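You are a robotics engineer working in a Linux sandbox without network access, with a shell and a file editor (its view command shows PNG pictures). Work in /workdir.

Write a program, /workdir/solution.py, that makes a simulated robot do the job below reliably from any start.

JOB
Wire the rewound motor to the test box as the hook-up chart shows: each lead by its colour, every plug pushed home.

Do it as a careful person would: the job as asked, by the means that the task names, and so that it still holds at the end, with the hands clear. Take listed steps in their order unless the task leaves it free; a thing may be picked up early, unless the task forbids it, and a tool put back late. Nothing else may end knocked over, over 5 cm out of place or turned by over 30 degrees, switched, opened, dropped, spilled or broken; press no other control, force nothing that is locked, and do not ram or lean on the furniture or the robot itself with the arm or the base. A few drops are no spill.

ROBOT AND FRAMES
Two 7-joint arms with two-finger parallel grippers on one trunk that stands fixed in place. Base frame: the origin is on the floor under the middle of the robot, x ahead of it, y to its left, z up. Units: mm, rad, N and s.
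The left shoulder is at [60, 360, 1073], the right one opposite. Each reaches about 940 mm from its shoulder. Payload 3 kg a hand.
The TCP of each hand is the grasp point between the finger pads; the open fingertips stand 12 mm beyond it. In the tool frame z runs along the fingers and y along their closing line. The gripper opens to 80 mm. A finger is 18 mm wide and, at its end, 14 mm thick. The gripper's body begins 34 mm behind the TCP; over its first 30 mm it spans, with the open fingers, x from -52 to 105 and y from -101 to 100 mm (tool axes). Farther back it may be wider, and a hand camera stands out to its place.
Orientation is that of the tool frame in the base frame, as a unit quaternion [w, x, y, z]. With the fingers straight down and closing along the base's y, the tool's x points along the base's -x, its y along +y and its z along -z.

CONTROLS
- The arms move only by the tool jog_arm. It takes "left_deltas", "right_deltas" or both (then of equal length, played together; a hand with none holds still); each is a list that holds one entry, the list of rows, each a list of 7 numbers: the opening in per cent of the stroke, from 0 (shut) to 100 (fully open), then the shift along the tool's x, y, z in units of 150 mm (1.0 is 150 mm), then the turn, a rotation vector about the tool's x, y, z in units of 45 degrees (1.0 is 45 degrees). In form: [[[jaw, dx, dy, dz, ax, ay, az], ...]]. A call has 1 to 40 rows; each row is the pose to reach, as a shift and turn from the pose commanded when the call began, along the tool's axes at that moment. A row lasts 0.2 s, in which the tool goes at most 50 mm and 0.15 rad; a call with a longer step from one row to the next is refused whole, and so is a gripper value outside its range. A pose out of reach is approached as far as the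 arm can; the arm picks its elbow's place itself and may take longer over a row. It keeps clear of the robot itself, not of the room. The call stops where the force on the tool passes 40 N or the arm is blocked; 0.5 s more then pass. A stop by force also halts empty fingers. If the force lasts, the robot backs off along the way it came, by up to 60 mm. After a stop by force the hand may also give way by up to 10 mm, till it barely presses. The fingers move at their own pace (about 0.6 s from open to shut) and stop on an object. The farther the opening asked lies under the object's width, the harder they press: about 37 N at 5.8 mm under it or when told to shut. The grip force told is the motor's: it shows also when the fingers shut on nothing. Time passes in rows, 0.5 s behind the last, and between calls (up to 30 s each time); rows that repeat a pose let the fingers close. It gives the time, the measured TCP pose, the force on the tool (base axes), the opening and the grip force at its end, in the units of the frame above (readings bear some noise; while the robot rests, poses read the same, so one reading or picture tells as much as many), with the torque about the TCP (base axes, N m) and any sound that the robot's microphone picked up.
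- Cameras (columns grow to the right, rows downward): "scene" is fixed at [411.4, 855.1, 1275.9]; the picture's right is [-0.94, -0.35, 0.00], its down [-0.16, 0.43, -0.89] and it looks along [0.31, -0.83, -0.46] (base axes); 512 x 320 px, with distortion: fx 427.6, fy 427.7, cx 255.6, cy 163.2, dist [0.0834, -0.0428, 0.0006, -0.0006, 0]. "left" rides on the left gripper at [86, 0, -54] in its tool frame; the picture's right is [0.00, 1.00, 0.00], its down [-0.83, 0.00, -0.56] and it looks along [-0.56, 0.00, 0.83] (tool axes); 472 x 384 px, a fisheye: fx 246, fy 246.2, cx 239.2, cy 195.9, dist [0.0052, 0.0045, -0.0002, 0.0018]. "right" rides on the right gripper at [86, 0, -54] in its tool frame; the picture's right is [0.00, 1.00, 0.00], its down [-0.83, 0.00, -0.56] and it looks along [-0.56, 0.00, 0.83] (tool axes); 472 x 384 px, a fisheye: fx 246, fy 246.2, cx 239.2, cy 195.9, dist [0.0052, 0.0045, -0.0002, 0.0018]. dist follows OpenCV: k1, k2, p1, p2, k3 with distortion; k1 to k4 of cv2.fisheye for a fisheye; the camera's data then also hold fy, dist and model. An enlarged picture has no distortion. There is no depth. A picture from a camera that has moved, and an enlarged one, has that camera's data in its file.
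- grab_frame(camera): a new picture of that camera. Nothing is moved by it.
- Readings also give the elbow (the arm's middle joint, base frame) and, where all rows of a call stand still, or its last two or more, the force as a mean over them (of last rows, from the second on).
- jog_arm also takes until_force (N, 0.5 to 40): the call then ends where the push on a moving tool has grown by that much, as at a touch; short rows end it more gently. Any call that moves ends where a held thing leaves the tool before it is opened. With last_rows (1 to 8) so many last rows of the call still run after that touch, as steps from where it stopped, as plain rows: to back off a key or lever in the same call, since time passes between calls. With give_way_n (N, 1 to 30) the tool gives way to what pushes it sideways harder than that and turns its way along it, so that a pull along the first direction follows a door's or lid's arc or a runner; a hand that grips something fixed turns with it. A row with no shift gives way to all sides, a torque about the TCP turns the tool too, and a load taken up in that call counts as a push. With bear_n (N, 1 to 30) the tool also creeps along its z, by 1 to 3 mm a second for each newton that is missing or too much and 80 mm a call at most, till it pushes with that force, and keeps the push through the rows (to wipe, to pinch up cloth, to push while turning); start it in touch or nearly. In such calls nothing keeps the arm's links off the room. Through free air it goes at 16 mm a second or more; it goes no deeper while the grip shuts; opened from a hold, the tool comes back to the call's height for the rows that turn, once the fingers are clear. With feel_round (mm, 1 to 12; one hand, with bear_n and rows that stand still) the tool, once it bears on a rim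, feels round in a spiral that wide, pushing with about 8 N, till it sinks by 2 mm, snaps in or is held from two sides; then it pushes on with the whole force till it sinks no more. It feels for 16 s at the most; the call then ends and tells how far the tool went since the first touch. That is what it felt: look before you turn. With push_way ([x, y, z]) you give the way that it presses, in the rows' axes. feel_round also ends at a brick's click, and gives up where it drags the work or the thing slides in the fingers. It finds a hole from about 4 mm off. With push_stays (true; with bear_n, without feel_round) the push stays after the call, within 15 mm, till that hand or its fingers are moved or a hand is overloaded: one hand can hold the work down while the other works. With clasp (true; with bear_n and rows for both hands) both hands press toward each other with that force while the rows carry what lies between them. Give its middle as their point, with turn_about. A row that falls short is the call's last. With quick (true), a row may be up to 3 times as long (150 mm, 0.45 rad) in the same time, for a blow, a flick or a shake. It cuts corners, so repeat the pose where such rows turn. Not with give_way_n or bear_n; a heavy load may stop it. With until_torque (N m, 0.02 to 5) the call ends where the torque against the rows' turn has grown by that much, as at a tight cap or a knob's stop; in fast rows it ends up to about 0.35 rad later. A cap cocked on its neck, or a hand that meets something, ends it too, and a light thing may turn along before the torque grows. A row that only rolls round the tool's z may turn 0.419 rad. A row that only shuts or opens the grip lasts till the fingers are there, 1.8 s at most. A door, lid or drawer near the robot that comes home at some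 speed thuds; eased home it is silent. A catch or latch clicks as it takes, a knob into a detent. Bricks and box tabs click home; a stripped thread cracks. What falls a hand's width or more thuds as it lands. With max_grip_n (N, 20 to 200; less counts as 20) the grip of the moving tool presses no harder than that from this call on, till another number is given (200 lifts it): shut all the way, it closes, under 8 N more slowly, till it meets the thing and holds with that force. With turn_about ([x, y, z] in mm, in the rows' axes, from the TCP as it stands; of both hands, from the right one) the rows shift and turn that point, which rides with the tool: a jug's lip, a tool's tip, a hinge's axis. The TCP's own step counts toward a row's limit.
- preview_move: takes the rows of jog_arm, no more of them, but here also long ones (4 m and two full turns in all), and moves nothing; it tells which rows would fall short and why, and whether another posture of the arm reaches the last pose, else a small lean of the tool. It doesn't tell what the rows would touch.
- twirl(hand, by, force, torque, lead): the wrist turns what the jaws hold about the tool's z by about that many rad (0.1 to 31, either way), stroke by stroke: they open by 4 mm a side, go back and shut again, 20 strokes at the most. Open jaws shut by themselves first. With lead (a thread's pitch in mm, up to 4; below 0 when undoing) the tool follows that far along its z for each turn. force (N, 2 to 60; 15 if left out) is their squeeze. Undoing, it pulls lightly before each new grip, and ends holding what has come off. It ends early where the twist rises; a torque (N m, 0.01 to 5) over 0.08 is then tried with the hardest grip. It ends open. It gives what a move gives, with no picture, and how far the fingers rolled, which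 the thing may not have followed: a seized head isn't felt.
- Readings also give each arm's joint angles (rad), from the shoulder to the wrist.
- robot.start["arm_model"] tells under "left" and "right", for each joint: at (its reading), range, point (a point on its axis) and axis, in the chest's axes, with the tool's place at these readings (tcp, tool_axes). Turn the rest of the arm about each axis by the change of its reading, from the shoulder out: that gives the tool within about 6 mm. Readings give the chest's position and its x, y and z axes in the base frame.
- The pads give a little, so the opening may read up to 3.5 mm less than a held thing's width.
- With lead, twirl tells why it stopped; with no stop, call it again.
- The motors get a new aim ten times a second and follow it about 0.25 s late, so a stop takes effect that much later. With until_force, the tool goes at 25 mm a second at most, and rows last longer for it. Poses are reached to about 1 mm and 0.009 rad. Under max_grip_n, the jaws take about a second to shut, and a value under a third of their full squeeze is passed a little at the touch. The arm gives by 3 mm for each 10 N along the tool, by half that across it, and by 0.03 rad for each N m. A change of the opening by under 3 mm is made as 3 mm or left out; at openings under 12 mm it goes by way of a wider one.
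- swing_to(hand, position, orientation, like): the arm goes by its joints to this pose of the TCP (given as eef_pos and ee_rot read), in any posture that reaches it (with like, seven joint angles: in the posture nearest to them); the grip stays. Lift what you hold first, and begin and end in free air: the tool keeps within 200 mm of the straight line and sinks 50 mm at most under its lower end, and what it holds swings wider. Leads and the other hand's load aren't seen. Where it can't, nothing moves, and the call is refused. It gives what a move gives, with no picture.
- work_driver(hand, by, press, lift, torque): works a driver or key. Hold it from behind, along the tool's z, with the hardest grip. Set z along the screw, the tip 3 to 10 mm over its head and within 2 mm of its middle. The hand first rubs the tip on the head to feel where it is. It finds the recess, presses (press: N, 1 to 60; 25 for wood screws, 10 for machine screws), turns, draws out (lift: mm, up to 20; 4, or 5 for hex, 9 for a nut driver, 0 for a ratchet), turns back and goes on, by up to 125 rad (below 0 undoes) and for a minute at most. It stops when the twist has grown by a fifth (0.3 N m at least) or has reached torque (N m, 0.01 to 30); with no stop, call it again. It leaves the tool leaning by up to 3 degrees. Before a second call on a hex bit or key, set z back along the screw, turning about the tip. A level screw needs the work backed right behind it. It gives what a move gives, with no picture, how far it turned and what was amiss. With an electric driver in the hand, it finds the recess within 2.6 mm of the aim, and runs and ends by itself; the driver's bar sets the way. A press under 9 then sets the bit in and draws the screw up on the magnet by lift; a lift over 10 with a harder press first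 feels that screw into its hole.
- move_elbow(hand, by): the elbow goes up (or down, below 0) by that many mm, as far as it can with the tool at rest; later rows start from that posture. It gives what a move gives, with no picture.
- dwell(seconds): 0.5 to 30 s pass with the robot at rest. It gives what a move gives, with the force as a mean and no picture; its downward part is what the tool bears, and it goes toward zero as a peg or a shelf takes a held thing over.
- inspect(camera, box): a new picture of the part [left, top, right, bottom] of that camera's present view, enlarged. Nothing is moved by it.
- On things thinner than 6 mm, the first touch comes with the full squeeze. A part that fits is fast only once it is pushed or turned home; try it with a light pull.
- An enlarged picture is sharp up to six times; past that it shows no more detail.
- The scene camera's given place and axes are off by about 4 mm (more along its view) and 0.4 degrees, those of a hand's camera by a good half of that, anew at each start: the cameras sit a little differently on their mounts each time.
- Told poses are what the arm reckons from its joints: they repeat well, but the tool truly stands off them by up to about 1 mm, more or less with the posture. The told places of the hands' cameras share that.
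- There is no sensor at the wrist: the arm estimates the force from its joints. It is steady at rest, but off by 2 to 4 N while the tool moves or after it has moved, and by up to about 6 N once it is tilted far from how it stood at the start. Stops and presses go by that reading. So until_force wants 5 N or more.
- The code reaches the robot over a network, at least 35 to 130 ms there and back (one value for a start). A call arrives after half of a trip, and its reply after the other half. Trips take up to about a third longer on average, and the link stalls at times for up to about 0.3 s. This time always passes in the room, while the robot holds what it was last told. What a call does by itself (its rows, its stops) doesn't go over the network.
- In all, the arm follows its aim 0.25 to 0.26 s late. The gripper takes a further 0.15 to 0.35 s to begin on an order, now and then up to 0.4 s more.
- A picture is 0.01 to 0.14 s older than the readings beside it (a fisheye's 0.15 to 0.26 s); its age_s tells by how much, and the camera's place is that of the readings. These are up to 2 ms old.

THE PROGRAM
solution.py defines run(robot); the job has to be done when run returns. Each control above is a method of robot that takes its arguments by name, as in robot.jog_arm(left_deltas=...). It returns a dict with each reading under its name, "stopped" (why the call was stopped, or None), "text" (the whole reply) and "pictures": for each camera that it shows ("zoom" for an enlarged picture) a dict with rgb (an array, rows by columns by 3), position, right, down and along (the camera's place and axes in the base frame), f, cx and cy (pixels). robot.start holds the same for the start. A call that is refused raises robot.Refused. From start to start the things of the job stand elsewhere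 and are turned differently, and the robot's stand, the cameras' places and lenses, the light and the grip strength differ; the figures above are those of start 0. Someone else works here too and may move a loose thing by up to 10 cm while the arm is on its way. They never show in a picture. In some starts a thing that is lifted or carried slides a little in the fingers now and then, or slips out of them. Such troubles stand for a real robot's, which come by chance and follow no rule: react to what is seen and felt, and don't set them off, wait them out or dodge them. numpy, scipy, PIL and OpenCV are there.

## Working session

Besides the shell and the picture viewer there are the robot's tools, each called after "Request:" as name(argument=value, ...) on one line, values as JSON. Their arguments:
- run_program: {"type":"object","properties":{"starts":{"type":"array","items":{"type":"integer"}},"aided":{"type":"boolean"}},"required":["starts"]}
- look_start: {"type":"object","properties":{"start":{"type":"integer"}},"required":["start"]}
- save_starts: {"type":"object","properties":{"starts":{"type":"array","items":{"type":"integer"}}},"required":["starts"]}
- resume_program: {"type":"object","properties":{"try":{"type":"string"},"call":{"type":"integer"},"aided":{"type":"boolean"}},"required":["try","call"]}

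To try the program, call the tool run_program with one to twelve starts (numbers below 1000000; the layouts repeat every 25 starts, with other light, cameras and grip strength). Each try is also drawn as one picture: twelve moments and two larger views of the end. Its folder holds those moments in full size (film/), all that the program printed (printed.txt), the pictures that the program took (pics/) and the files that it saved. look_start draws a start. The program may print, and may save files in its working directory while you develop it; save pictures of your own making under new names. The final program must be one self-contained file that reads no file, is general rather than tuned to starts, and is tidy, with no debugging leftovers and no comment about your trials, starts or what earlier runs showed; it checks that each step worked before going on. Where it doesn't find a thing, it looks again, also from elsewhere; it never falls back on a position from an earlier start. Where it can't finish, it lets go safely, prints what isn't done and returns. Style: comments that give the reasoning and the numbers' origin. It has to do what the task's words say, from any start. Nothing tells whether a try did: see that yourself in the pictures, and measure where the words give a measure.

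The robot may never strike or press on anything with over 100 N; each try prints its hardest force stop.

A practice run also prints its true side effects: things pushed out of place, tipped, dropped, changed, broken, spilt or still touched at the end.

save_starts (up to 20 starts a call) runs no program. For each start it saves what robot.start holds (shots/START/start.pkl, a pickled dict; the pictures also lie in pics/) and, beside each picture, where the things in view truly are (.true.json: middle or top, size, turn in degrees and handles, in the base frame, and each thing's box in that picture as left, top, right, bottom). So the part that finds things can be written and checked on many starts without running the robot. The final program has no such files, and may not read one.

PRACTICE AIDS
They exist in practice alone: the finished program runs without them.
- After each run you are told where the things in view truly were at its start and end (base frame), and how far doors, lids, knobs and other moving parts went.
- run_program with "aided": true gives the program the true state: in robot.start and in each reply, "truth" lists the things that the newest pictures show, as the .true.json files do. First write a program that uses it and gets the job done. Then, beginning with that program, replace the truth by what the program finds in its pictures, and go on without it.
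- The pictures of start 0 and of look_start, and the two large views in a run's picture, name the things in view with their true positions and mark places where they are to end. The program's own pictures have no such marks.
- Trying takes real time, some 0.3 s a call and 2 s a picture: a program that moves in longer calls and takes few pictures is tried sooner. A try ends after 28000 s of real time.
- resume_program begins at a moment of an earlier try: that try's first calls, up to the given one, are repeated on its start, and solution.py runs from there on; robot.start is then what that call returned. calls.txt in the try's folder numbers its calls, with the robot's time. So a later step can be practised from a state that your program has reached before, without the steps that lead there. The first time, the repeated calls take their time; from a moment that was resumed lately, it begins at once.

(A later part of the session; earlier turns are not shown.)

```bash
cd /workdir/dev && cat src/d_plugs.py src/e_fine.py src/f_grips.py
```

```text
# ---------------------------------------------------------------- finding loose plugs

# A plug, measured from the tip of its pin: pin to 16 mm (4 thick), body to 46 mm (12 thick),
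# tail to 56 mm (7 to 5.5 thick). A 4 mm cable, 300 mm long, follows.
PIN, BODY_END, TAIL_END = 16.0, 46.0, 56.0
BODY_MIDDLE, BODY_RADIUS = 31.0, 6.0


def probes(*groups):
    """Rows of (along, across, weight); the weight of a group is shared among its points."""
    return np.array([(s, w, weight / len(along) / len(across))
                     for weight, along, across in groups for s in along for w in across])


# The lead's colour is looked for where the weight is positive, and must be absent elsewhere.
PLUG_PROBES = probes((0.7, (18, 22, 26, 31, 36, 40, 44), (-4.3, 0, 4.3)), (0.15, (48, 51, 54), (-1.5, 1.5)),
                     (0.15, (59, 63, 67), (0,)), (-0.5, (18, 24, 31, 38, 44), (-8, 8)), (-0.2, (49, 53), (-5.3, 5.3)),
                     (-0.25, (7, 10, 13), (-4.3, 4.3)), (-0.15, (-4, -8, -12), (0,)))
CABLE_PROBES = probes((1.0, np.linspace(19, 43, 7), (-0.7, 0.7)), (-1.0, (19, 25, 31, 37, 43), (-6, 6)))


class Plug:
    """A loose plug; or, with the cable's probes, a stretch of cable to be taken like one."""

    def __init__(self, colour, middle, axis, score=1.0, probes=PLUG_PROBES):
        self.colour, self.middle, self.axis = colour, middle, axis      # axis: toward the tip
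        self.score, self.probes = score, probes

    def at(self, s):
        """The point of the axis s mm behind the tip."""
        return self.middle + self.axis * (BODY_MIDDLE - s)

    def __repr__(self):  #DBG
        return f"<{self.colour} {self.middle.round(1)} yaw {np.degrees(np.arctan2(self.axis[1], self.axis[0])):.0f} dip {np.degrees(np.arcsin(-self.axis[2])):.0f} s {self.score:.2f}>"  #DBG


def plug_score(view, colour, middles, axes, probes=PLUG_PROBES):
    """How well plugs at these poses fit a picture; 1 at best."""
    across = np.cross(axes, unit(middles - view.eye))
    s, w, weight = probes.T
    # Seen aslant, the round body's outline reaches beyond its ends.
    slant = np.sqrt(np.maximum(1 / np.maximum(norm(across), 0.4) ** 2 - 1, 0))
    beyond = np.sqrt(np.maximum(BODY_RADIUS ** 2 - w ** 2, 0)) * (np.abs(w) > 4) * np.clip((s - BODY_MIDDLE) / 15, -1, 1)
    along = BODY_MIDDLE - s - slant[:, None] * beyond
    points = middles[:, None] + axes[:, None] * along[..., None] + unit(across)[:, None] * w[:, None]
    return view.sample(view.softened(colour, norm(middles[0] - view.eye)), points) @ weight


def climb(score, start, spread, rounds=14, count=120):
    """Seeks the highest score near `start`, by random tries whose scatter shrinks round the best."""
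    rng = np.random.default_rng(0)
    best, spread = np.array(start, float), np.array(spread, float)
    cover = np.diag(spread ** 2)
    for _ in range(rounds):
        tries = rng.multivariate_normal(best, cover, count, method="cholesky")
        tries[0] = best
        top = tries[np.argsort(-score(tries))[:count // 8]]
        cover = 0.4 * cover + 0.6 * (top - best).T @ (top - best) / len(top)
        best = top[:len(top) // 2].mean(0)
    return best, float(score(best[None])[0])


def pointing(yaw, dip):
    return heading(yaw) * np.cos(np.radians(dip))[..., None] - Z * np.sin(np.radians(dip))[..., None]


def fit_plug(bench, views, colour, middle, axis, spread=3.0):
    """The pose of a loose plug near a guess, from pictures taken at different places."""
    def score(t):
        middles, axes = t[:, :3], pointing(t[:, 3], t[:, 4])
        fit = np.mean([plug_score(view, colour, middles, axes) for view in views], 0)
        # It can't sink into what it lies on, and it most likely lies flat on it. The weights
        # are small beside a score near 1, so they decide only what the pictures leave open.
        lift = middles[:, 2] - bench.floor(middles) - BODY_RADIUS
        sunk = np.maximum(np.maximum(15 * axes[:, 2], -BODY_MIDDLE * axes[:, 2] - 4) - lift - 3, 0)
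        dip = np.abs(t[:, 4])
        return fit - 0.02 * sunk - 0.04 * np.tanh(np.abs(lift) / 8) - 0.05 * np.tanh(dip / 10) - 0.001 * dip

    guess = (*middle, np.degrees(np.arctan2(axis[1], axis[0])), np.degrees(np.arcsin(-axis[2])))
    t, best = climb(score, guess, (spread, spread, spread, 6, 6))
    rest = bench.floor(t[:3]) + BODY_RADIUS
    if abs(t[2] - rest) < 8 and abs(t[4]) < 18:         # within the pictures' doubt of lying flat
        way = t[:3] - np.mean([view.eye for view in views], 0)
        t = np.array([*(t[:3] + way * (rest - t[2]) / way[2]), t[3], 0])
    return Plug(colour, t[:3], pointing(t[3], t[4]), best)


def find_plugs(bench, views, colour):
    """All loose plugs of a colour that both pictures show, the clearest first."""
    up, yaw, dip, shift = (a.ravel() for a in np.meshgrid(
        np.arange(0, 70, 8.0), np.arange(0, 360, 12.0), (0.0, 25.0, 50.0), (-6.0, 0.0, 6.0)))
    axes, guesses = pointing(yaw, dip), []
    for view in views:
        # Plug bodies are the spots where the colour fills a disc too wide for a cable.
        x, y = bench.origin[0], view.eye[1]
        plane = grid(x - 220, x + 400, y - 380, y + 380, bench.table + BODY_RADIUS, 2.0)
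        seen = view.sample(view.likeness(colour), plane)
        spot = cv2.GaussianBlur(seen, (0, 0), 2) - cv2.GaussianBlur(seen, (0, 0), 7)
        peaks = np.argwhere((spot == cv2.dilate(spot, np.ones((7, 7)))) & (spot > 0.25))
        for i, j in sorted(peaks.tolist(), key=lambda ij: -spot[ij[0], ij[1]])[:30]:
            # The spot gives a ray; the height on it and the plug's direction are tried out.
            way = view.eye - plane[i, j]
            middles = plane[i, j] + way * (up / way[2])[:, None] + axes * shift[:, None]
            fit = np.mean([plug_score(v, colour, middles, axes) for v in views], 0) - 0.001 * dip
            fit -= (bench.to_seated(middles) < 14) | (bench.clearance(middles) < -3)
            for k in {fit.argmax(), (fit - dip - up).argmax()}:         # the best of all, and the best on the table
                guesses.append((fit[k], middles[k], axes[k]))
    tried, plugs = [], []
    for fit, middle, axis in sorted(guesses, key=lambda g: -g[0]):
        if fit > 0.3 and len(tried) < 8 and all(norm(middle - p.middle) + 20 * norm(axis - p.axis) > 11 for p in tried):
            tried.append(fit_plug(bench, views, colour, middle, axis))
    for plug in sorted(tried, key=lambda p: -p.score):
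        # The seated plugs and the motor's own wires have these colours too. A loop of cable fills half the probes at best.
        loose = bench.to_seated(plug.middle) > 10 and bench.clearance(plug.middle) > -3
        if plug.score > 0.66 and loose and all(norm(plug.middle - p.middle) > 13 for p in plugs):
            plugs.append(plug)
    return plugs


def find_cable(bench, views, colour):
    """Straight stretches of a colour's cable that lie flat on the table or on a box, the clearest first."""
    x, y = bench.origin[0], views[0].eye[1]
    points = grid(x - 150, x + 330, y - 330, y + 330, 0, 2.0).reshape(-1, 3)
    points[:, 2] = bench.floor(points) + 2
    seen = np.min([view.sample(view.likeness(colour), points) for view in views], 0) > 0.5
    points = points[seen & (bench.clearance(points) > 1)]
    stretches = []
    if len(points):
        middles, axes = np.repeat(points, 18, 0), np.tile(heading(np.arange(0, 180, 10.0)), (len(points), 1))
        fit = np.min([plug_score(view, colour, middles, axes, CABLE_PROBES) for view in views], 0)
        for k in np.argsort(-fit)[:np.sum(fit > 0.4)]:
            if len(stretches) < 12 and all(norm(middles[k] - other.middle) > 30 for other in stretches):
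                stretches.append(Plug(colour, middles[k], axes[k], fit[k], CABLE_PROBES))
    return stretches


def refit_plug(view, plug, floor):
    """The plug's sideways place and its direction anew, from one close picture.

    Its place lengthwise is kept: that way the picture looks aslant, which doubles the error of the camera's mount.
    But the slant shows if the plug rests on its pin, with its tail held up by the cable: then it looks shorter.
    """
    yaw, dip = np.degrees(np.arctan2(plug.axis[1], plug.axis[0])), np.degrees(np.arcsin(-plug.axis[2]))

    def score(t, slope):
        axes = pointing(yaw + t[:, 2], np.full(len(t), slope))
        # A cable fits as well anywhere along it. A slope under 12 degrees may be the camera's error, and does no harm.
        doubt = 0.003 * norm(level(t)) + 0.04 * (slope != dip) + 0.002 * abs(slope - dip)
        return plug_score(view, plug.colour, plug.middle + level(t), axes, plug.probes) - doubt

    tries = np.stack(np.meshgrid(np.arange(-15, 16, 3.0), np.arange(-15, 16, 3.0), np.arange(-20, 21, 10.0)), -1).reshape(-1, 3)
    start = tries[score(tries, dip).argmax()]
    slopes = (dip, 15.0, 20.0, 25.0, 30.0) if plug.probes is PLUG_PROBES else (dip,)
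    t, best, slope = max(((*climb(lambda t: score(t, s), start, (2, 2, 5)), s) for s in slopes), key=lambda fit: fit[1])
    across, axis = heading(yaw + t[2] + 90), pointing(yaw + t[2], slope)
    lift = max(floor + 2 - BODY_MIDDLE * axis[2] - plug.middle[2], 0) * (slope != dip)
    return Plug(plug.colour, plug.middle + across * (level(t) @ across) + lift * Z, axis, best, plug.probes)


# ---------------------------------------------------------------- measuring close up

def slopes(view, blur):
    """How sharply the colour changes along the picture's rows and along its columns."""
    c = cv2.GaussianBlur(np.sqrt(view.rgb.astype(np.float32)), (0, 0), blur)
    # The root keeps one glaring edge from outvoting many faint ones.
    return [np.sqrt(blur * norm(cv2.Sobel(c, -1, dx, 1 - dx)) + 0.3) for dx in (1, 0)]


def outline(eye_along, eye_off):
    """Points (along, across, toward the eye) on a plug's sides and on its ends, as seen from an eye."""
    sides = [(s, side * r, r * r / eye_off) for side in (-1, 1) for s, r in
             [(s, 1.9) for s in np.arange(3, 15.0)] + [(s, 5.95) for s in np.arange(18, 45, 2.0)]
             + [(s, np.interp(s, (BODY_END, TAIL_END), (3.5, 2.75))) for s in np.arange(47, 56, 2.0)]]
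    ends = []
    # Each end is chamfered: of its two rims, the one that looks farthest out makes the outline.
    for way, rims, across in ((-1, ((0, 0.9), (1.2, 1.6), (2.2, 1.9)), np.linspace(-0.7, 0.7, 5)),
                              (-1, ((PIN, 5.0), (PIN + 1, 6.0)), np.outer((-1, 1), np.linspace(2.7, 4.7, 6)).ravel()),
                              (1, ((BODY_END, 5.0), (BODY_END - 1, 6.0)), np.outer((-1, 1), np.linspace(3.9, 4.8, 5)).ravel()),
                              (1, ((TAIL_END, 2.75),), (-2.5, -2.3, 2.3, 2.5))):
        for w in across:
            choices = [(s, w, m * np.sqrt(r * r - w * w)) for s, r in rims for m in (-1, 1)]
            ends.append(max(choices, key=lambda c: way * (c[0] - eye_along) / (eye_off - c[2])))
    return np.array(sides), np.array(ends)


def measure_held(views, tip, axis, doubt):
    """Fits the outline of the plug in the fingers. Tip and axis are in the tool frame, as guess and as result.

    The plug stands still in the pictures while its background changes, so their median keeps only its edges.
    `doubt` is for the shift along the plug, across the view and toward the eye (mm), and for two tilts (degrees).
    """
    view = views[-1]
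    eye = (view.eye - view.p) @ view.R
    toward = unit((eye - tip) - axis * ((eye - tip) @ axis))
    across = np.cross(axis, toward)
    parts = outline((tip - eye) @ axis, (eye - tip) @ toward)
    spread = np.array([*doubt, 0.015])      # the last is for the width, which varies as the faceted body is rolled

    def pose(t):        # it tilts about the middle of the pads' hold, 36 mm behind its tip
        middle = tip - 36 * axis + t[:, :1] * axis + t[:, 1:2] * across + t[:, 2:3] * toward
        return middle, unit(axis + np.radians(t[:, 3:4]) * toward + np.radians(t[:, 4:5]) * across)

    def edges(t, images):
        middle, a = pose(t)
        w = unit(np.cross(a, toward))
        total = 0
        for part, image in zip(parts, images):
            radial = part[:, 1:2] * w[:, None] + part[:, 2:3] * np.cross(w, a)[:, None]
            points = middle[:, None] + (36 - part[:, :1]) * a[:, None] + radial * (1 + t[:, None, 5:])
            total = total + view.sample(image, view.p + points @ view.R.T).mean(1)
        return total - np.log1p((t / spread) ** 2) @ (0.05, 0.05, 0.05, 0.2, 0.05, 0.1)

    pixel = norm(eye - tip) / view.focal[0]
    coarse, fine = (np.median([slopes(v, blur) for v in views], 0) for blur in (0.45 / pixel, 1.5))
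    shifts = np.stack(np.meshgrid(*(np.linspace(-2.5, 2.5, n) for n in (21, 11, 7, 7)), 0, 0), -1).reshape(-1, 6) * spread
    starts = []
    for t in shifts[np.argsort(-edges(shifts, coarse))[:300]]:
        if len(starts) < 6 and all(norm((t - other) / spread) > 1.5 for other in starts):
            starts.append(t)
    found = [climb(lambda t: edges(t, coarse), t, spread * 0.4, 8)[0] for t in starts]
    t, fit = max((climb(lambda t: edges(t, fine), t, spread * 0.2, 24) for t in found), key=lambda f: f[1])
    middle, a = pose(t[None])
    log("   held", t, "q", fit - float(fine[0].mean() + fine[1].mean()), "tip", middle[0] + 36 * a[0])  #DBG
    return middle[0] + 36 * a[0], a[0]


def measure_socket(view, guess):
    """The middle of the dark collar near `guess`, and how clear its edge is: over 0.5 if nothing hides it."""
    rim = heading(np.arange(0, 360, 6.0))

    def contrast(centres, image, gap):
        at = view.project(centres[:, None] + SOCKET_RADIUS * rim)
        along = np.roll(at, 1, 1) - np.roll(at, -1, 1)
        out = unit(along[..., ::-1] * (1, -1))
        out *= np.sign(np.sum(out * (at - at.mean(1, keepdims=True)), -1, keepdims=True))
        return np.tanh((sample(image, at + gap * out) - sample(image, at - gap * out)) / 40).mean(1)

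    coarse, fine = (cv2.GaussianBlur(view.rgb.astype(np.float32).mean(-1), (0, 0), blur) for blur in (4.0, 1.5))
    steps = np.arange(-11, 11.1, 1.0)
    centres = guess + np.stack(np.meshgrid(steps, steps, steps[3:-3]), -1).reshape(-1, 3)
    centre = climb(lambda c: contrast(c, coarse, 4.0), centres[contrast(centres, coarse, 6.0).argmax()], (1, 1, 1), 10)[0]
    return climb(lambda c: contrast(c, fine, 1.0), centre, (0.3, 0.3, 0.3), 20)


# ---------------------------------------------------------------- ways to hold a plug

DOWN = frame(-Z, -X)


class Grip:
    """A way to hold a plug: `angle` from the fingers' direction to the plug's, toward the camera."""

    def __init__(self, angle, reach, roll=np.inf, skew=0, play=14):
        self.angle, self.axis = angle, turn(Y, angle) @ Z
        self.reach = reach      # from the pin's tip to the TCP
        self.roll = roll        # the arm's last joint stays under this
        self.skew = skew        # a plug that lies askew between the fingers turns straight as they shut
        # The body is 12 mm thick and a finger 18 mm wide; `play` is the room left beside them.
        self.opening = (12 + 18 * abs(np.sin(np.radians(skew)))) / np.cos(np.radians(skew)) + play
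        self.cost = abs(skew) / 25 + (14 - play) / 10

    def variants(self, most):
        return [Grip(self.angle, self.reach, self.roll, skew, play) for skew in range(-most, most + 1, 15) for play in (14, 9)]

    def pose(self, plug, floor):
        """Where the hand takes the plug: as deep between the pads as the floor under the fingertips allows."""
        axes = frame(turn(Z, self.skew) @ plug.axis, Z)
        R, up = axes @ frame(self.axis, -Z).T, axes[:, 0]
        p = plug.at(self.reach) + 3 * up
        sunk = floor + 1.0 - hand_points(p, R, self.opening)[:2 * len(FINGER), 2].min()
        return p + up * max(sunk, 0) / up[2], R

    def __repr__(self):  #DBG
        return f"<grip {self.angle} skew {self.skew} open {self.opening:.0f}>"  #DBG


# A plug that lies on the table can't be taken in line with the fingers; at 44 degrees the counterweight clears
# the table by 9 mm. Over the motor's box the hand then leans by as much, toward the robot and away from the chart.
LEANING = Grip(44, 41.0)
STEEP_ANGLE = 33        # the lean at which the camera clears the test box when the plug is home
# For the test box the hand lies level. From the upper end of the last joint's range,
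# the way there would wind the cable round the hand.
SQUARE = Grip(-90, 38.5, roll=0.3)
# For a plug that is only to be laid elsewhere, and for a cable.
ANY_GRIPS = [grip for angle in (90, 65, 115, 45, 135) for sign in (-1, 1) for grip in Grip(sign * angle, 33.0).variants(45)]
CABLE_GRIPS = [Grip(angle, BODY_MIDDLE, skew=skew, play=9) for angle in (90, 65, 45) for skew in range(-30, 31, 15)]


def upright(axis, lean):
    """The tool frame in which a plug along `axis` (tool frame) points down, the hand leaning toward `lean`."""
    return frame(-Z, -lean) @ frame(axis, Z).T


def hand_points(p, R, opening):
    return p + np.vstack(hand_parts(opening)) @ R.T


def fits(bench, p, R, opening, margin, skip=None):
    """Whether the hand has room there; only its fingers may come down to the table."""
    points, n = hand_points(p, R, opening), 2 * len(FINGER)
    room = bench.clearance(points, skip)
    return room[n:].min() > margin and room[:n].min() > 0 and points[n:, 2].min() > bench.table + 4


def on_body(hand):
    """Whether the fingers are shut on a plug's body: 12 mm, less what the pads give."""
    return 9.5 < hand.width < 12.4
```

```bash
cd /workdir/dev && cat src/a_geo.py src/b_arm.py
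```

```text
"""Wires the motor's terminal box to the test box with six coloured leads, as the hook-up chart shows.

The hand cameras read the chart, and find the twelve sockets and the loose plugs. Of each lead, one plug is taken off
the table, carried so that the other comes to lie in the open, and pushed into the motor's box; then the other goes
into the test box. A plug counts as home once it is heard to snap, and the sockets are looked over at the end.
Whenever a step fails, what is held is put down, and the work goes on from a fresh look.

Units are mm, N and degrees (rad for joints and rotation vectors), in the base frame unless told otherwise.
The sizes of the boxes, the motor and the plugs are as measured in pictures; where they are is found each time.
"""
from contextlib import suppress
from itertools import combinations

import cv2
import numpy as np
from scipy import ndimage
from scipy.optimize import linear_sum_assignment
from scipy.spatial.transform import Rotation
import pickle, time  #DBG
np.set_printoptions(precision=2, suppress=True, linewidth=200)  #DBG

X, Y, Z = np.eye(3)


# ---------------------------------------------------------------- geometry

def norm(v):
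    return np.linalg.norm(v, axis=-1)


def unit(v):
    v = np.asarray(v, float)
    return v / (norm(v)[..., None] + 1e-12)


def level(v):
    """The horizontal part of a vector."""
    return np.asarray(v, float) * (1, 1, 0)


def heading(degrees):
    a = np.radians(degrees)
    return np.stack([np.cos(a), np.sin(a), np.zeros_like(a)], -1)


def turn(axis, degrees):
    return Rotation.from_rotvec(unit(axis) * np.radians(degrees)).as_matrix()


def rotvec(R):
    return Rotation.from_matrix(R).as_rotvec()


def frame(z, x):
    """The tool frame whose fingers point along z, with the camera on the side of x."""
    z = unit(z)
    x = unit(x - z * (x @ z))
    return np.column_stack([x, np.cross(z, x), z])


def ramp(value, zero, one):
    return np.clip((value - zero) / (one - zero), 0, 1)


# ---------------------------------------------------------------- the hand's shape (tool frame)

# From the robot's description; the boxes round the hand's parts are sized from pictures of it.
CAMERA = np.array([86.0, 0, -54])
CAMERA_AXES = np.array([[0, 1, 0], [-0.83, 0, -0.56], [-0.56, 0, 0.83]])     # right, down, along
FINGERTIP = 12.5


def block(x, y, z):
    """Points on the surface of a box, 11 mm apart at most, so that no plug slips between them."""
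    lines = [np.linspace(a, b, int(np.ceil(abs(b - a) / 11)) + 1) for a, b in (x, y, z)]
    points = np.stack(np.meshgrid(*lines, indexing="ij"), -1)
    shell = np.ones(points.shape[:3], bool)
    shell[1:-1, 1:-1, 1:-1] = False
    return points[shell]


FINGER = block((-9, 9), (0, 14), (-34, FINGERTIP))
FINGER[:, 1] *= 1 + 0.8 * ramp(FINGER[:, 2], 0, -25)        # 14 mm thick at its end, 25 at its root
RIGID_PARTS = [block((-21, 21), (-101, 101), (-56, -34)),                       # palm
               block((-30, 30), (-101, 101), (-105, -67)),                      # body
               block((-42, 42), (-42, 42), (-160, -116)),                       # wrist
               block((-52, -28), (-18, 18), (-80, -44)),                        # the camera's counterweight
               block((30, 75), (-5, 5), (-88, -78)),                            # its bracket
               CAMERA + block((-14, 14), (-10, 12), (-23, 0)) @ CAMERA_AXES]    # the camera


def hand_parts(opening):
    """The two fingers, then the rest of the hand."""
    finger = FINGER + (0, opening / 2, 0)
    return [finger, finger * (1, -1, 1), *RIGID_PARTS]


# ---------------------------------------------------------------- pictures

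# Colours as read from pictures, in the plane of log red/green and log blue/green, where grey lies at the origin.
WOOD = (0.25, -0.29)
# A lead's direction in that plane, and the strength of a pixel that is half lead and half background.
HUES = {"red": (-6, 0.45), "yellow": (-83, 0.64), "green": (-143, 0.28), "blue": (129, 0.24)}
COLOURS = (*HUES, "black", "white")


class View:
    """A picture of a hand camera (fisheye) or an enlarged part of it (pinhole)."""

    def __init__(self, pic, p, R, width):
        self.p, self.R, self.width = p, R, width        # how its hand stood
        self.pic = pic  #DBG
        self.rgb = np.ascontiguousarray(pic["rgb"])
        self.eye = np.array(pic["position"], float)
        # The axes are told with few digits; the nearest true rotation is better than they are.
        u, _, vt = np.linalg.svd(np.array([pic["right"], pic["down"], pic["along"]], float))
        self.axes = u @ vt
        self.focal = np.array([pic["f"], pic.get("fy", pic["f"])])
        self.centre = np.array([pic["cx"], pic["cy"]])
        self.fisheye = pic["dist"] if pic.get("model") == "fisheye" else None
        self.tones, self.maps, self.bench = None, {}, None

    def project(self, points):
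        c = (np.asarray(points, float) - self.eye) @ self.axes.T
        if self.fisheye is None:
            scale = 1 / np.maximum(c[..., 2], 1e-3)
        else:
            r = norm(c[..., :2]) + 1e-9
            t = np.arctan2(r, c[..., 2])
            scale = t * np.polyval([*self.fisheye[::-1], 1], t * t) / r
        return c[..., :2] * scale[..., None] * self.focal + self.centre

    def ray(self, pixel):
        a = (np.asarray(pixel, float) - self.centre) / self.focal
        if self.fisheye is None:
            return unit(np.concatenate([a, np.ones_like(a[..., :1])], -1)) @ self.axes
        t = r = norm(a)[..., None] + 1e-9
        for _ in range(5):
            t = r / np.polyval([*self.fisheye[::-1], 1], t * t)
        return np.concatenate([np.sin(t) * a / r, np.cos(t)], -1) @ self.axes

    def on_plane(self, pixel, z):
        d = self.ray(pixel)
        return self.eye + d * (z - self.eye[2]) / np.minimum(d[..., 2:], -1e-3)

    def sample(self, image, points):
        """Values of an image of this view at points in space; 0 outside it."""
        return sample(image, self.project(points))

    def colours(self):
        """Log brightness and chroma (log red/green, log blue/green), freed of exposure and colour cast."""
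        if self.tones is None:
            c = np.log(cv2.GaussianBlur(self.rgb.astype(np.float32), (0, 0), 0.7) + 8)      # 8 tames the grain in the dark
            light, chroma = c.mean(-1), c[..., [0, 2]] - c[..., [1]]
            # The bench's wood fills most of a picture that looks down, and serves as the reference;
            # the beige floor, which shows in front of the bench, is left out.
            pixels = np.stack(np.meshgrid(*(np.arange(0, n, 4) for n in light.shape[::-1])), -1)
            on_bench = self.on_plane(pixels, self.bench.table)[..., 0] > self.bench.origin[0] - 130
            some, wood = chroma[::4, ::4][on_bench], np.array(WOOD)
            for reach in (0.25, 0.15, 0.1):
                near = some[norm(some - wood) < reach]
                wood = np.median(near, 0) if len(near) else wood
            # Brightness is taken against the wood close by, since the arm casts shadows.
            weight = (norm(chroma - wood) < 0.1).astype(np.float32) + 1e-4
            around = cv2.blur(light * weight, (91, 91)) / cv2.blur(weight, (91, 91))
            self.tones = np.dstack([light - around, chroma - wood + WOOD]).astype(np.float32)
        return self.tones

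    def likeness(self, colour):
        """For each pixel, from 0 to 1, how well it fits a lead of this colour."""
        if colour not in self.maps:
            light, a, b = np.moveaxis(self.colours(), -1, 0)
            if colour in HUES:
                (cos, sin, _), half = heading(HUES[colour][0]), HUES[colour][1]
                fit = ramp(a * cos + b * sin - np.abs(b * cos - a * sin), half - 0.12, half + 0.12)
            else:       # black and white are greys, darker and lighter than the wood
                shade = ramp(light, 0.15, -0.1) if colour == "black" else ramp(light, 0.12, 0.36)
                # Along the edge of a blue thing, blue and brown mix to grey.
                fit = ramp(np.hypot(a, b), 0.29, 0.17) * shade * (1 - cv2.dilate(self.likeness("blue"), np.ones((7, 7))))
                fit = fit * self.outside(self.bench.solids, 7)       # the boxes and the motor are grey too
            own = [self.p + part @ self.R.T for part in hand_parts(self.width)[:3]]
            self.maps[colour] = (fit * self.outside(own, 9)).astype(np.float32)
        return self.maps[colour]

    def softened(self, colour, distance):
        """The likeness blurred by about 1 mm at that distance, so that a fit has one top and no plateau."""
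        key = colour, max(round(0.9 * self.focal[0] / distance), 1)
        if key not in self.maps:
            # Close up, the gloss on a plug is a stripe of another colour, up to 4 mm wide; it is filled in.
            whole = cv2.morphologyEx(self.likeness(colour), cv2.MORPH_CLOSE, np.ones((5 * key[1] - 4,) * 2))
            self.maps[key] = cv2.GaussianBlur(whole, (0, 0), key[1] - 0.3)
        return self.maps[key]

    def outside(self, solids, margin):
        """1 outside the outlines of convex solids, each given as points."""
        mask = np.ones(self.rgb.shape[:2], np.uint8)
        for points in solids:
            points = points[unit(points - self.eye) @ self.axes[2] > 0.2]
            if len(points) > 2:
                cv2.fillConvexPoly(mask, cv2.convexHull(self.project(points).astype(np.int32)), 0)
        return cv2.erode(mask, np.ones((margin, margin)))


def sample(image, pixels):
    flat = pixels.reshape(-1, 2).astype(np.float32)
    # cv2.remap takes maps of under 32768 columns, so the list is folded.
    folded = np.resize(flat, (len(flat) // 4096 + 1, min(len(flat), 4096), 2))
    out = cv2.remap(image, folded, None, cv2.INTER_LINEAR)
    return out.reshape(-1, *image.shape[2:])[:len(flat)].reshape(pixels.shape[:-1] + image.shape[2:])


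def grid(x0, x1, y0, y1, z, step):
    """Points of a horizontal plane, indexed [x, y]."""
    gx, gy = np.meshgrid(np.arange(x0, x1, step), np.arange(y0, y1, step), indexing="ij")
    return np.stack([gx, gy, np.full(gx.shape, float(z))], -1)


def log(*a):  #DBG
    print(*[round(x, 2) if isinstance(x, (float, np.floating)) else x for x in a], flush=True)  #DBG


# ---------------------------------------------------------------- the arms

LOOP_HEIGHT = 170.0     # above the table: the cable of a lead that is plugged in stands no higher
TAUT_HEIGHT = 240.0     # by this height it is taut, if it hangs on a finger


class Trouble(Exception):
    """A step did not work; the job looks afresh and goes on from what it sees."""


class Kinematics:
    """Forward and inverse kinematics of one arm, from the model that the robot gives."""

    def __init__(self, start, side):
        model, chest = start["arm_model"][side], np.array(start["chest position"])
        self.zero, self.limits = np.array(model["at"]), np.array(model["range"])
        self.points, self.axes = np.array(model["point"]) + chest, unit(model["axis"])
        self.tcp, self.R = np.array(model["tcp"]) + chest, np.array(model["tool_axes"]).T
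        self.shoulder = self.points[1]
        self.cross = [np.cross(np.eye(3), a) for a in self.axes]

    def forward(self, q):
        """TCP, tool frame, and each joint's point and axis, for a list of postures."""
        R, t = np.tile(np.eye(3), (len(q), 1, 1)), np.zeros((len(q), 3))
        points, axes = [], []
        for i, K in enumerate(self.cross):
            points.append(R @ self.points[i] + t)
            axes.append(R @ self.axes[i])
            a = (q[:, i] - self.zero[i])[:, None, None]
            R = R @ (np.eye(3) + np.sin(a) * K + (1 - np.cos(a)) * (K @ K))
            t = points[-1] - R @ self.points[i]
        return R @ self.tcp + t, R @ self.R, np.stack(points, 1), np.stack(axes, 1)

    def inverse(self, p, R, seeds, rounds=50):
        """Damped least squares from each seed; gives the postures and which of them get there."""
        q = np.array(seeds, float)
        for _ in range(rounds):
            at, Rt, points, axes = self.forward(q)
            miss = np.hstack([(p - at) / 300, rotvec(R @ Rt.transpose(0, 2, 1))])       # 300 mm weigh as much as 1 rad
            Jt = np.concatenate([np.cross(axes, at[:, None] - points) / 300, axes], 2)
            step = (Jt @ np.linalg.solve(Jt.transpose(0, 2, 1) @ Jt + 2e-3 * np.eye(6), miss[..., None]))[..., 0]
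            step *= np.minimum(1, 0.4 / (np.abs(step).max(1, keepdims=True) + 1e-9))
            q = np.clip(q + step, self.limits[:, 0] + 0.06, self.limits[:, 1] - 0.06)
        return q, norm(miss) < 1e-3


class Hand:
    """One arm with its gripper and camera."""

    def __init__(self, robot, side):
        self.robot, self.side = robot, side
        self.sign = 1 if side == "left" else -1
        self.kin = Kinematics(robot.start, side)
        self.heard = ""
        self.read(robot.start)
        self.last_grip = self.q         # a posture that is known to work, for the way back
        # Rows count from the commanded pose. The measured one scatters round it by 0.5 mm,
        # too much for a pin's hole, so the commanded pose is kept here.
        self.aim, self.aim_R, self.jaw = self.p, self.R, min(self.width, 80.0)
        self.bench = None

    def read(self, reply):
        w, x, y, z = reply[self.side + "_ee_rot"]
        self.p, self.R = np.array(reply[self.side + "_eef_pos"]), Rotation.from_quat([x, y, z, w]).as_matrix()
        self.q = np.array(reply[self.side + "_joint angles"])
        self.force = np.array(reply[self.side + "_force"])
        self.width = reply[self.side + "_grip_width"]
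        self.stopped = reply["stopped"]
        self.listen(reply)
        self.time = reply["time_s"]  #DBG
        if self.stopped:  #DBG
            log("   stopped", self.side, self.p, self.stopped, self.force)  #DBG

    def listen(self, reply):
        """A plug snaps as it goes home and pops as it comes out."""
        self.heard += "".join(line for line in reply["text"].splitlines() if line.startswith("heard"))
        for line in reply["text"].split("\n"):  #DBG
            if line.startswith("heard"): log("   ", line)  #DBG

    def rows(self, poses, jaw=None, pressing=False, **options):
        """One jog_arm call through poses (TCP, frame) given in the base frame."""
        if jaw is not None:
            self.jaw = jaw
        # A row's units: per cent of the 80 mm stroke, 150 mm, 45 degrees.
        rows = [[self.jaw / 0.8, *(self.aim_R.T @ (p - self.aim) / 150), *(rotvec(self.aim_R.T @ R) / (np.pi / 4))]
                for p, R in poses]
        self.read(self.robot.jog_arm(**{self.side + "_deltas": [np.array(rows).tolist()]}, **options))
        self.aim, self.aim_R = poses[-1]
        # Poses are reached to 1 mm and 0.009 rad; an arm that is farther off has fallen short, or is yielding to a push.
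        astray = norm(self.p - self.aim) > 1.5 or norm(rotvec(self.R.T @ self.aim_R)) > 0.015
        if self.stopped or (astray and not pressing):
            self.aim, self.aim_R = self.p, self.R

    def line(self, p=None, R=None, step=30.0, hold=0, **options):
        """A straight move in rows of `step` mm and 0.12 rad at most (50 and 0.15 are allowed); tells if it ran to its end."""
        p = self.aim if p is None else np.asarray(p, float)
        R = self.aim_R if R is None else R
        p0, R0, w = self.aim, self.aim_R, rotvec(self.aim_R.T @ R)
        n = int(max(1, np.ceil(norm(p - p0) / step), np.ceil(norm(w) / 0.12)))
        poses = [(p0 + (p - p0) * s, R0 @ Rotation.from_rotvec(w * s).as_matrix()) for s in np.arange(1, n + 1) / n]
        poses += poses[-1:] * hold
        for i in range(0, len(poses), 40):
            self.rows(poses[i:i + 40], **options)
            if self.stopped:
                return False
        return True

    def grip(self, jaw):
        """Opens or shuts the fingers to `jaw` mm; the call lasts till they are there."""
        self.line(jaw=jaw, hold=2, pressing=True)
        self.last_grip = self.q

    def holds(self):
        return self.jaw == 0 and self.width > 1

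    def swing(self, p, R, q):
        """A move by the joints, to the posture nearest to q; tells if the robot found a way."""
        x, y, z, w = Rotation.from_matrix(R).as_quat().tolist()
        try:
            self.read(self.robot.swing_to(hand=self.side, position=p.tolist(), orientation=[w, x, y, z], like=q.tolist()))
        except self.robot.Refused as refusal:  #DBG
            log("   swing refused", refusal, p, q, self.q)  #DBG
            return False  #DBG
        except self.robot.Refused:
            return False
        self.aim, self.aim_R = self.p, self.R
        if self.stopped:
            if "force" in self.stopped:
                self.slacken()
            raise Trouble(f"the {self.side} arm was stopped on its way")
        return True

    def posture(self, p, R, spare=10, roll=np.inf):
        """Easy joint angles for a pose, with `spare` mm of reach left and the last joint under `roll`; or None."""
        out = p - self.kin.shoulder
        if norm(out) > 945:         # the arm reaches about 940 mm
            return None
        # Both arms count their first joint inward. The elbow may swing aside, the wrist may be flipped.
        inward = -self.sign * np.arctan2(out[1], out[0])
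        seeds = [(inward + swivel, 0.7, -swivel, 1.5, flip, 0.8, last) for last in (-3, -1.4, 0, 1.6)
                 for flip, swivel in ((0, 0), (0.7, 0.8), (-0.7, -0.8), (-1.1, 0.3), (-2.1, 0.4), (2.1, -0.4))]
        q, ok = self.kin.inverse(p + spare * unit(out), R, [self.q, self.last_grip, *seeds])
        q, ok = self.kin.inverse(p, R, q[ok], 12) if ok.any() else (q, ok)
        if not ok.any():
            return None
        q = q[ok]
        joints = self.kin.forward(q)[2]
        links = np.stack([joints[:, 3], (joints[:, 3] + joints[:, 5]) / 2, joints[:, 5], joints[:, 6]], 1)
        # 55 mm is the forearm's half thickness, and a little more.
        free = (self.bench.clearance(links).min(1) > 55) & (links[..., 2].min(1) > self.bench.table + 55) & (q[:, 6] < roll)
        cost = 0.25 * norm(q - self.q) + self.strain(q)
        return q[free][cost[free].argmin()] if free.any() else None

    def strain(self, q):
        """How awkward postures are: the elbow swung aside, the wrist twisted, a joint near its stop."""
        room = np.minimum(q - self.kin.limits[:, 0], self.kin.limits[:, 1] - q).min(-1)
        return np.abs(q[..., 2]) + 0.8 * np.abs(q[..., 4]) + 2 * ramp(room, 0.25, 0)

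    def slacken(self, twist=0):
        """Follows what pulls at the hand: a loop of cable that has lodged behind a pad springs out once it is slack."""
        self.line(self.aim + 60 * unit(level(self.force)) - 15 * Z, turn(Z, twist) @ self.aim_R, step=5, until_force=12)

    def rise(self, height):
        """Lifts the TCP to a height; gently while a cable may lie over the hand, or a held lead may catch on one."""
        for twist in (0, 40, -80, 40):
            # From 380 mm up, a held lead hangs clear of the table and the boxes.
            gentle = min(height, self.bench.table + (TAUT_HEIGHT if self.jaw else 380)) - self.aim[2]
            if gentle < 3 or self.line(self.aim + gentle * Z, step=5, until_force=12):
                if height < self.aim[2] + 3 or self.line(level(self.aim) + height * Z):
                    return
            if "left the tool" in self.stopped:
                raise Trouble("the plug has slipped out of the fingers")
            self.slacken(twist)
        raise Trouble(f"the {self.side} hand is caught")

    def travel(self, p, R, over, roll=np.inf):
        """Goes up till the hand is `over` mm above the table, across, and down to the pose."""
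        def lifted(point, R):
            drop = (np.vstack(hand_parts(self.jaw)) @ R[2]).min()
            return level(point) + Z * max(point[2], self.bench.table + over - drop)

        # Open fingers may carry a loop along; that is to show in the gentle rise, and not in a fast swing.
        self.rise(max(lifted(self.aim, self.aim_R)[2], self.bench.table + TAUT_HEIGHT * (self.jaw > 0)))
        for end in np.linspace(lifted(p, R), p, 4):
            goal = self.posture(end, R, 0, roll)
            if goal is not None:
                break
        else:
            raise Trouble("no posture reaches the place")
        # Left to itself the arm runs into its joints' stops in a large turn, and one long swing
        # strays too far. So the joints' way is cut into pieces, each put back on the straight line;
        # nearer to the robot where the fingers point at it, or the wrist would meet the chart.
        start, first = self.p, self.q
        n = int(np.ceil(np.abs(goal - first).max() / 0.9))
        for s in np.arange(1, n) / n:
            q = first[None] + s * (goal - first)
            between = self.kin.forward(q)[1][0]
            at = lifted(start + s * (end - start), between) + 200 * min(between[0, 2], 0) * X
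            q = self.kin.inverse(at, between, q)[0]
            at, between = self.kin.forward(q)[:2]
            self.swing(at[0], between[0], q[0])
        if not self.swing(end, R, goal) and np.abs(goal - self.q).max() < 1.2:
            self.line(end, R)
        there = norm(self.p - end) < 8 and norm(rotvec(self.R.T @ R)) < 0.15
        if there and norm(end - p) > 1:
            self.line(p, R)
        if not there or self.stopped or norm(self.p - p) > 8:
            raise Trouble(f"the {self.side} hand did not get there")

    def look(self, box=None):
        """A picture from the hand's camera, or an enlarged one of the part `box` of it."""
        if box is None:
            reply = self.robot.grab_frame(camera=self.side)
        else:
            reply = self.robot.inspect(camera=self.side, box=[int(v) for v in box])
        self.listen(reply)
        view = View(reply["pictures"][self.side if box is None else "zoom"], self.p, self.R, self.width)
        view.bench = self.bench
        Hand.count = getattr(Hand, "count", 0) + 1  #DBG
        log("   picture", Hand.count, self.side, "t", self.time)  #DBG
        pickle.dump(dict(pic=view.pic, p=self.p, R=self.R, width=self.width, side=self.side, bench=self.bench and (self.bench.origin, self.bench.R, self.bench.plugged)), open(f"v{Hand.count:03d}.pkl", "wb"))  #DBG
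        return view

    def zoom(self, points, margin):
        """An enlarged picture of points in the room."""
        return self.look(box_round((np.reshape(points, (-1, 3)) - self.p) @ self.R, margin))


def box_round(points, margin):
    """The smallest square of a hand's picture that holds the points (tool frame), plus `margin` pixels."""
    c = (points - CAMERA) @ CAMERA_AXES.T
    uv = unit(c[:, :2]) * np.arctan2(norm(c[:, :2]), c[:, 2])[:, None] * 246 + (239, 196)       # the lens, roughly
    half = np.clip(np.ptp(uv, axis=0).max() / 2 + margin, 39, 150)      # sharp up to six times
    middle = np.clip((uv.max(0) + uv.min(0)) / 2, half, np.array([472, 384]) - half)
    return *(middle - half), *(middle + half)
```

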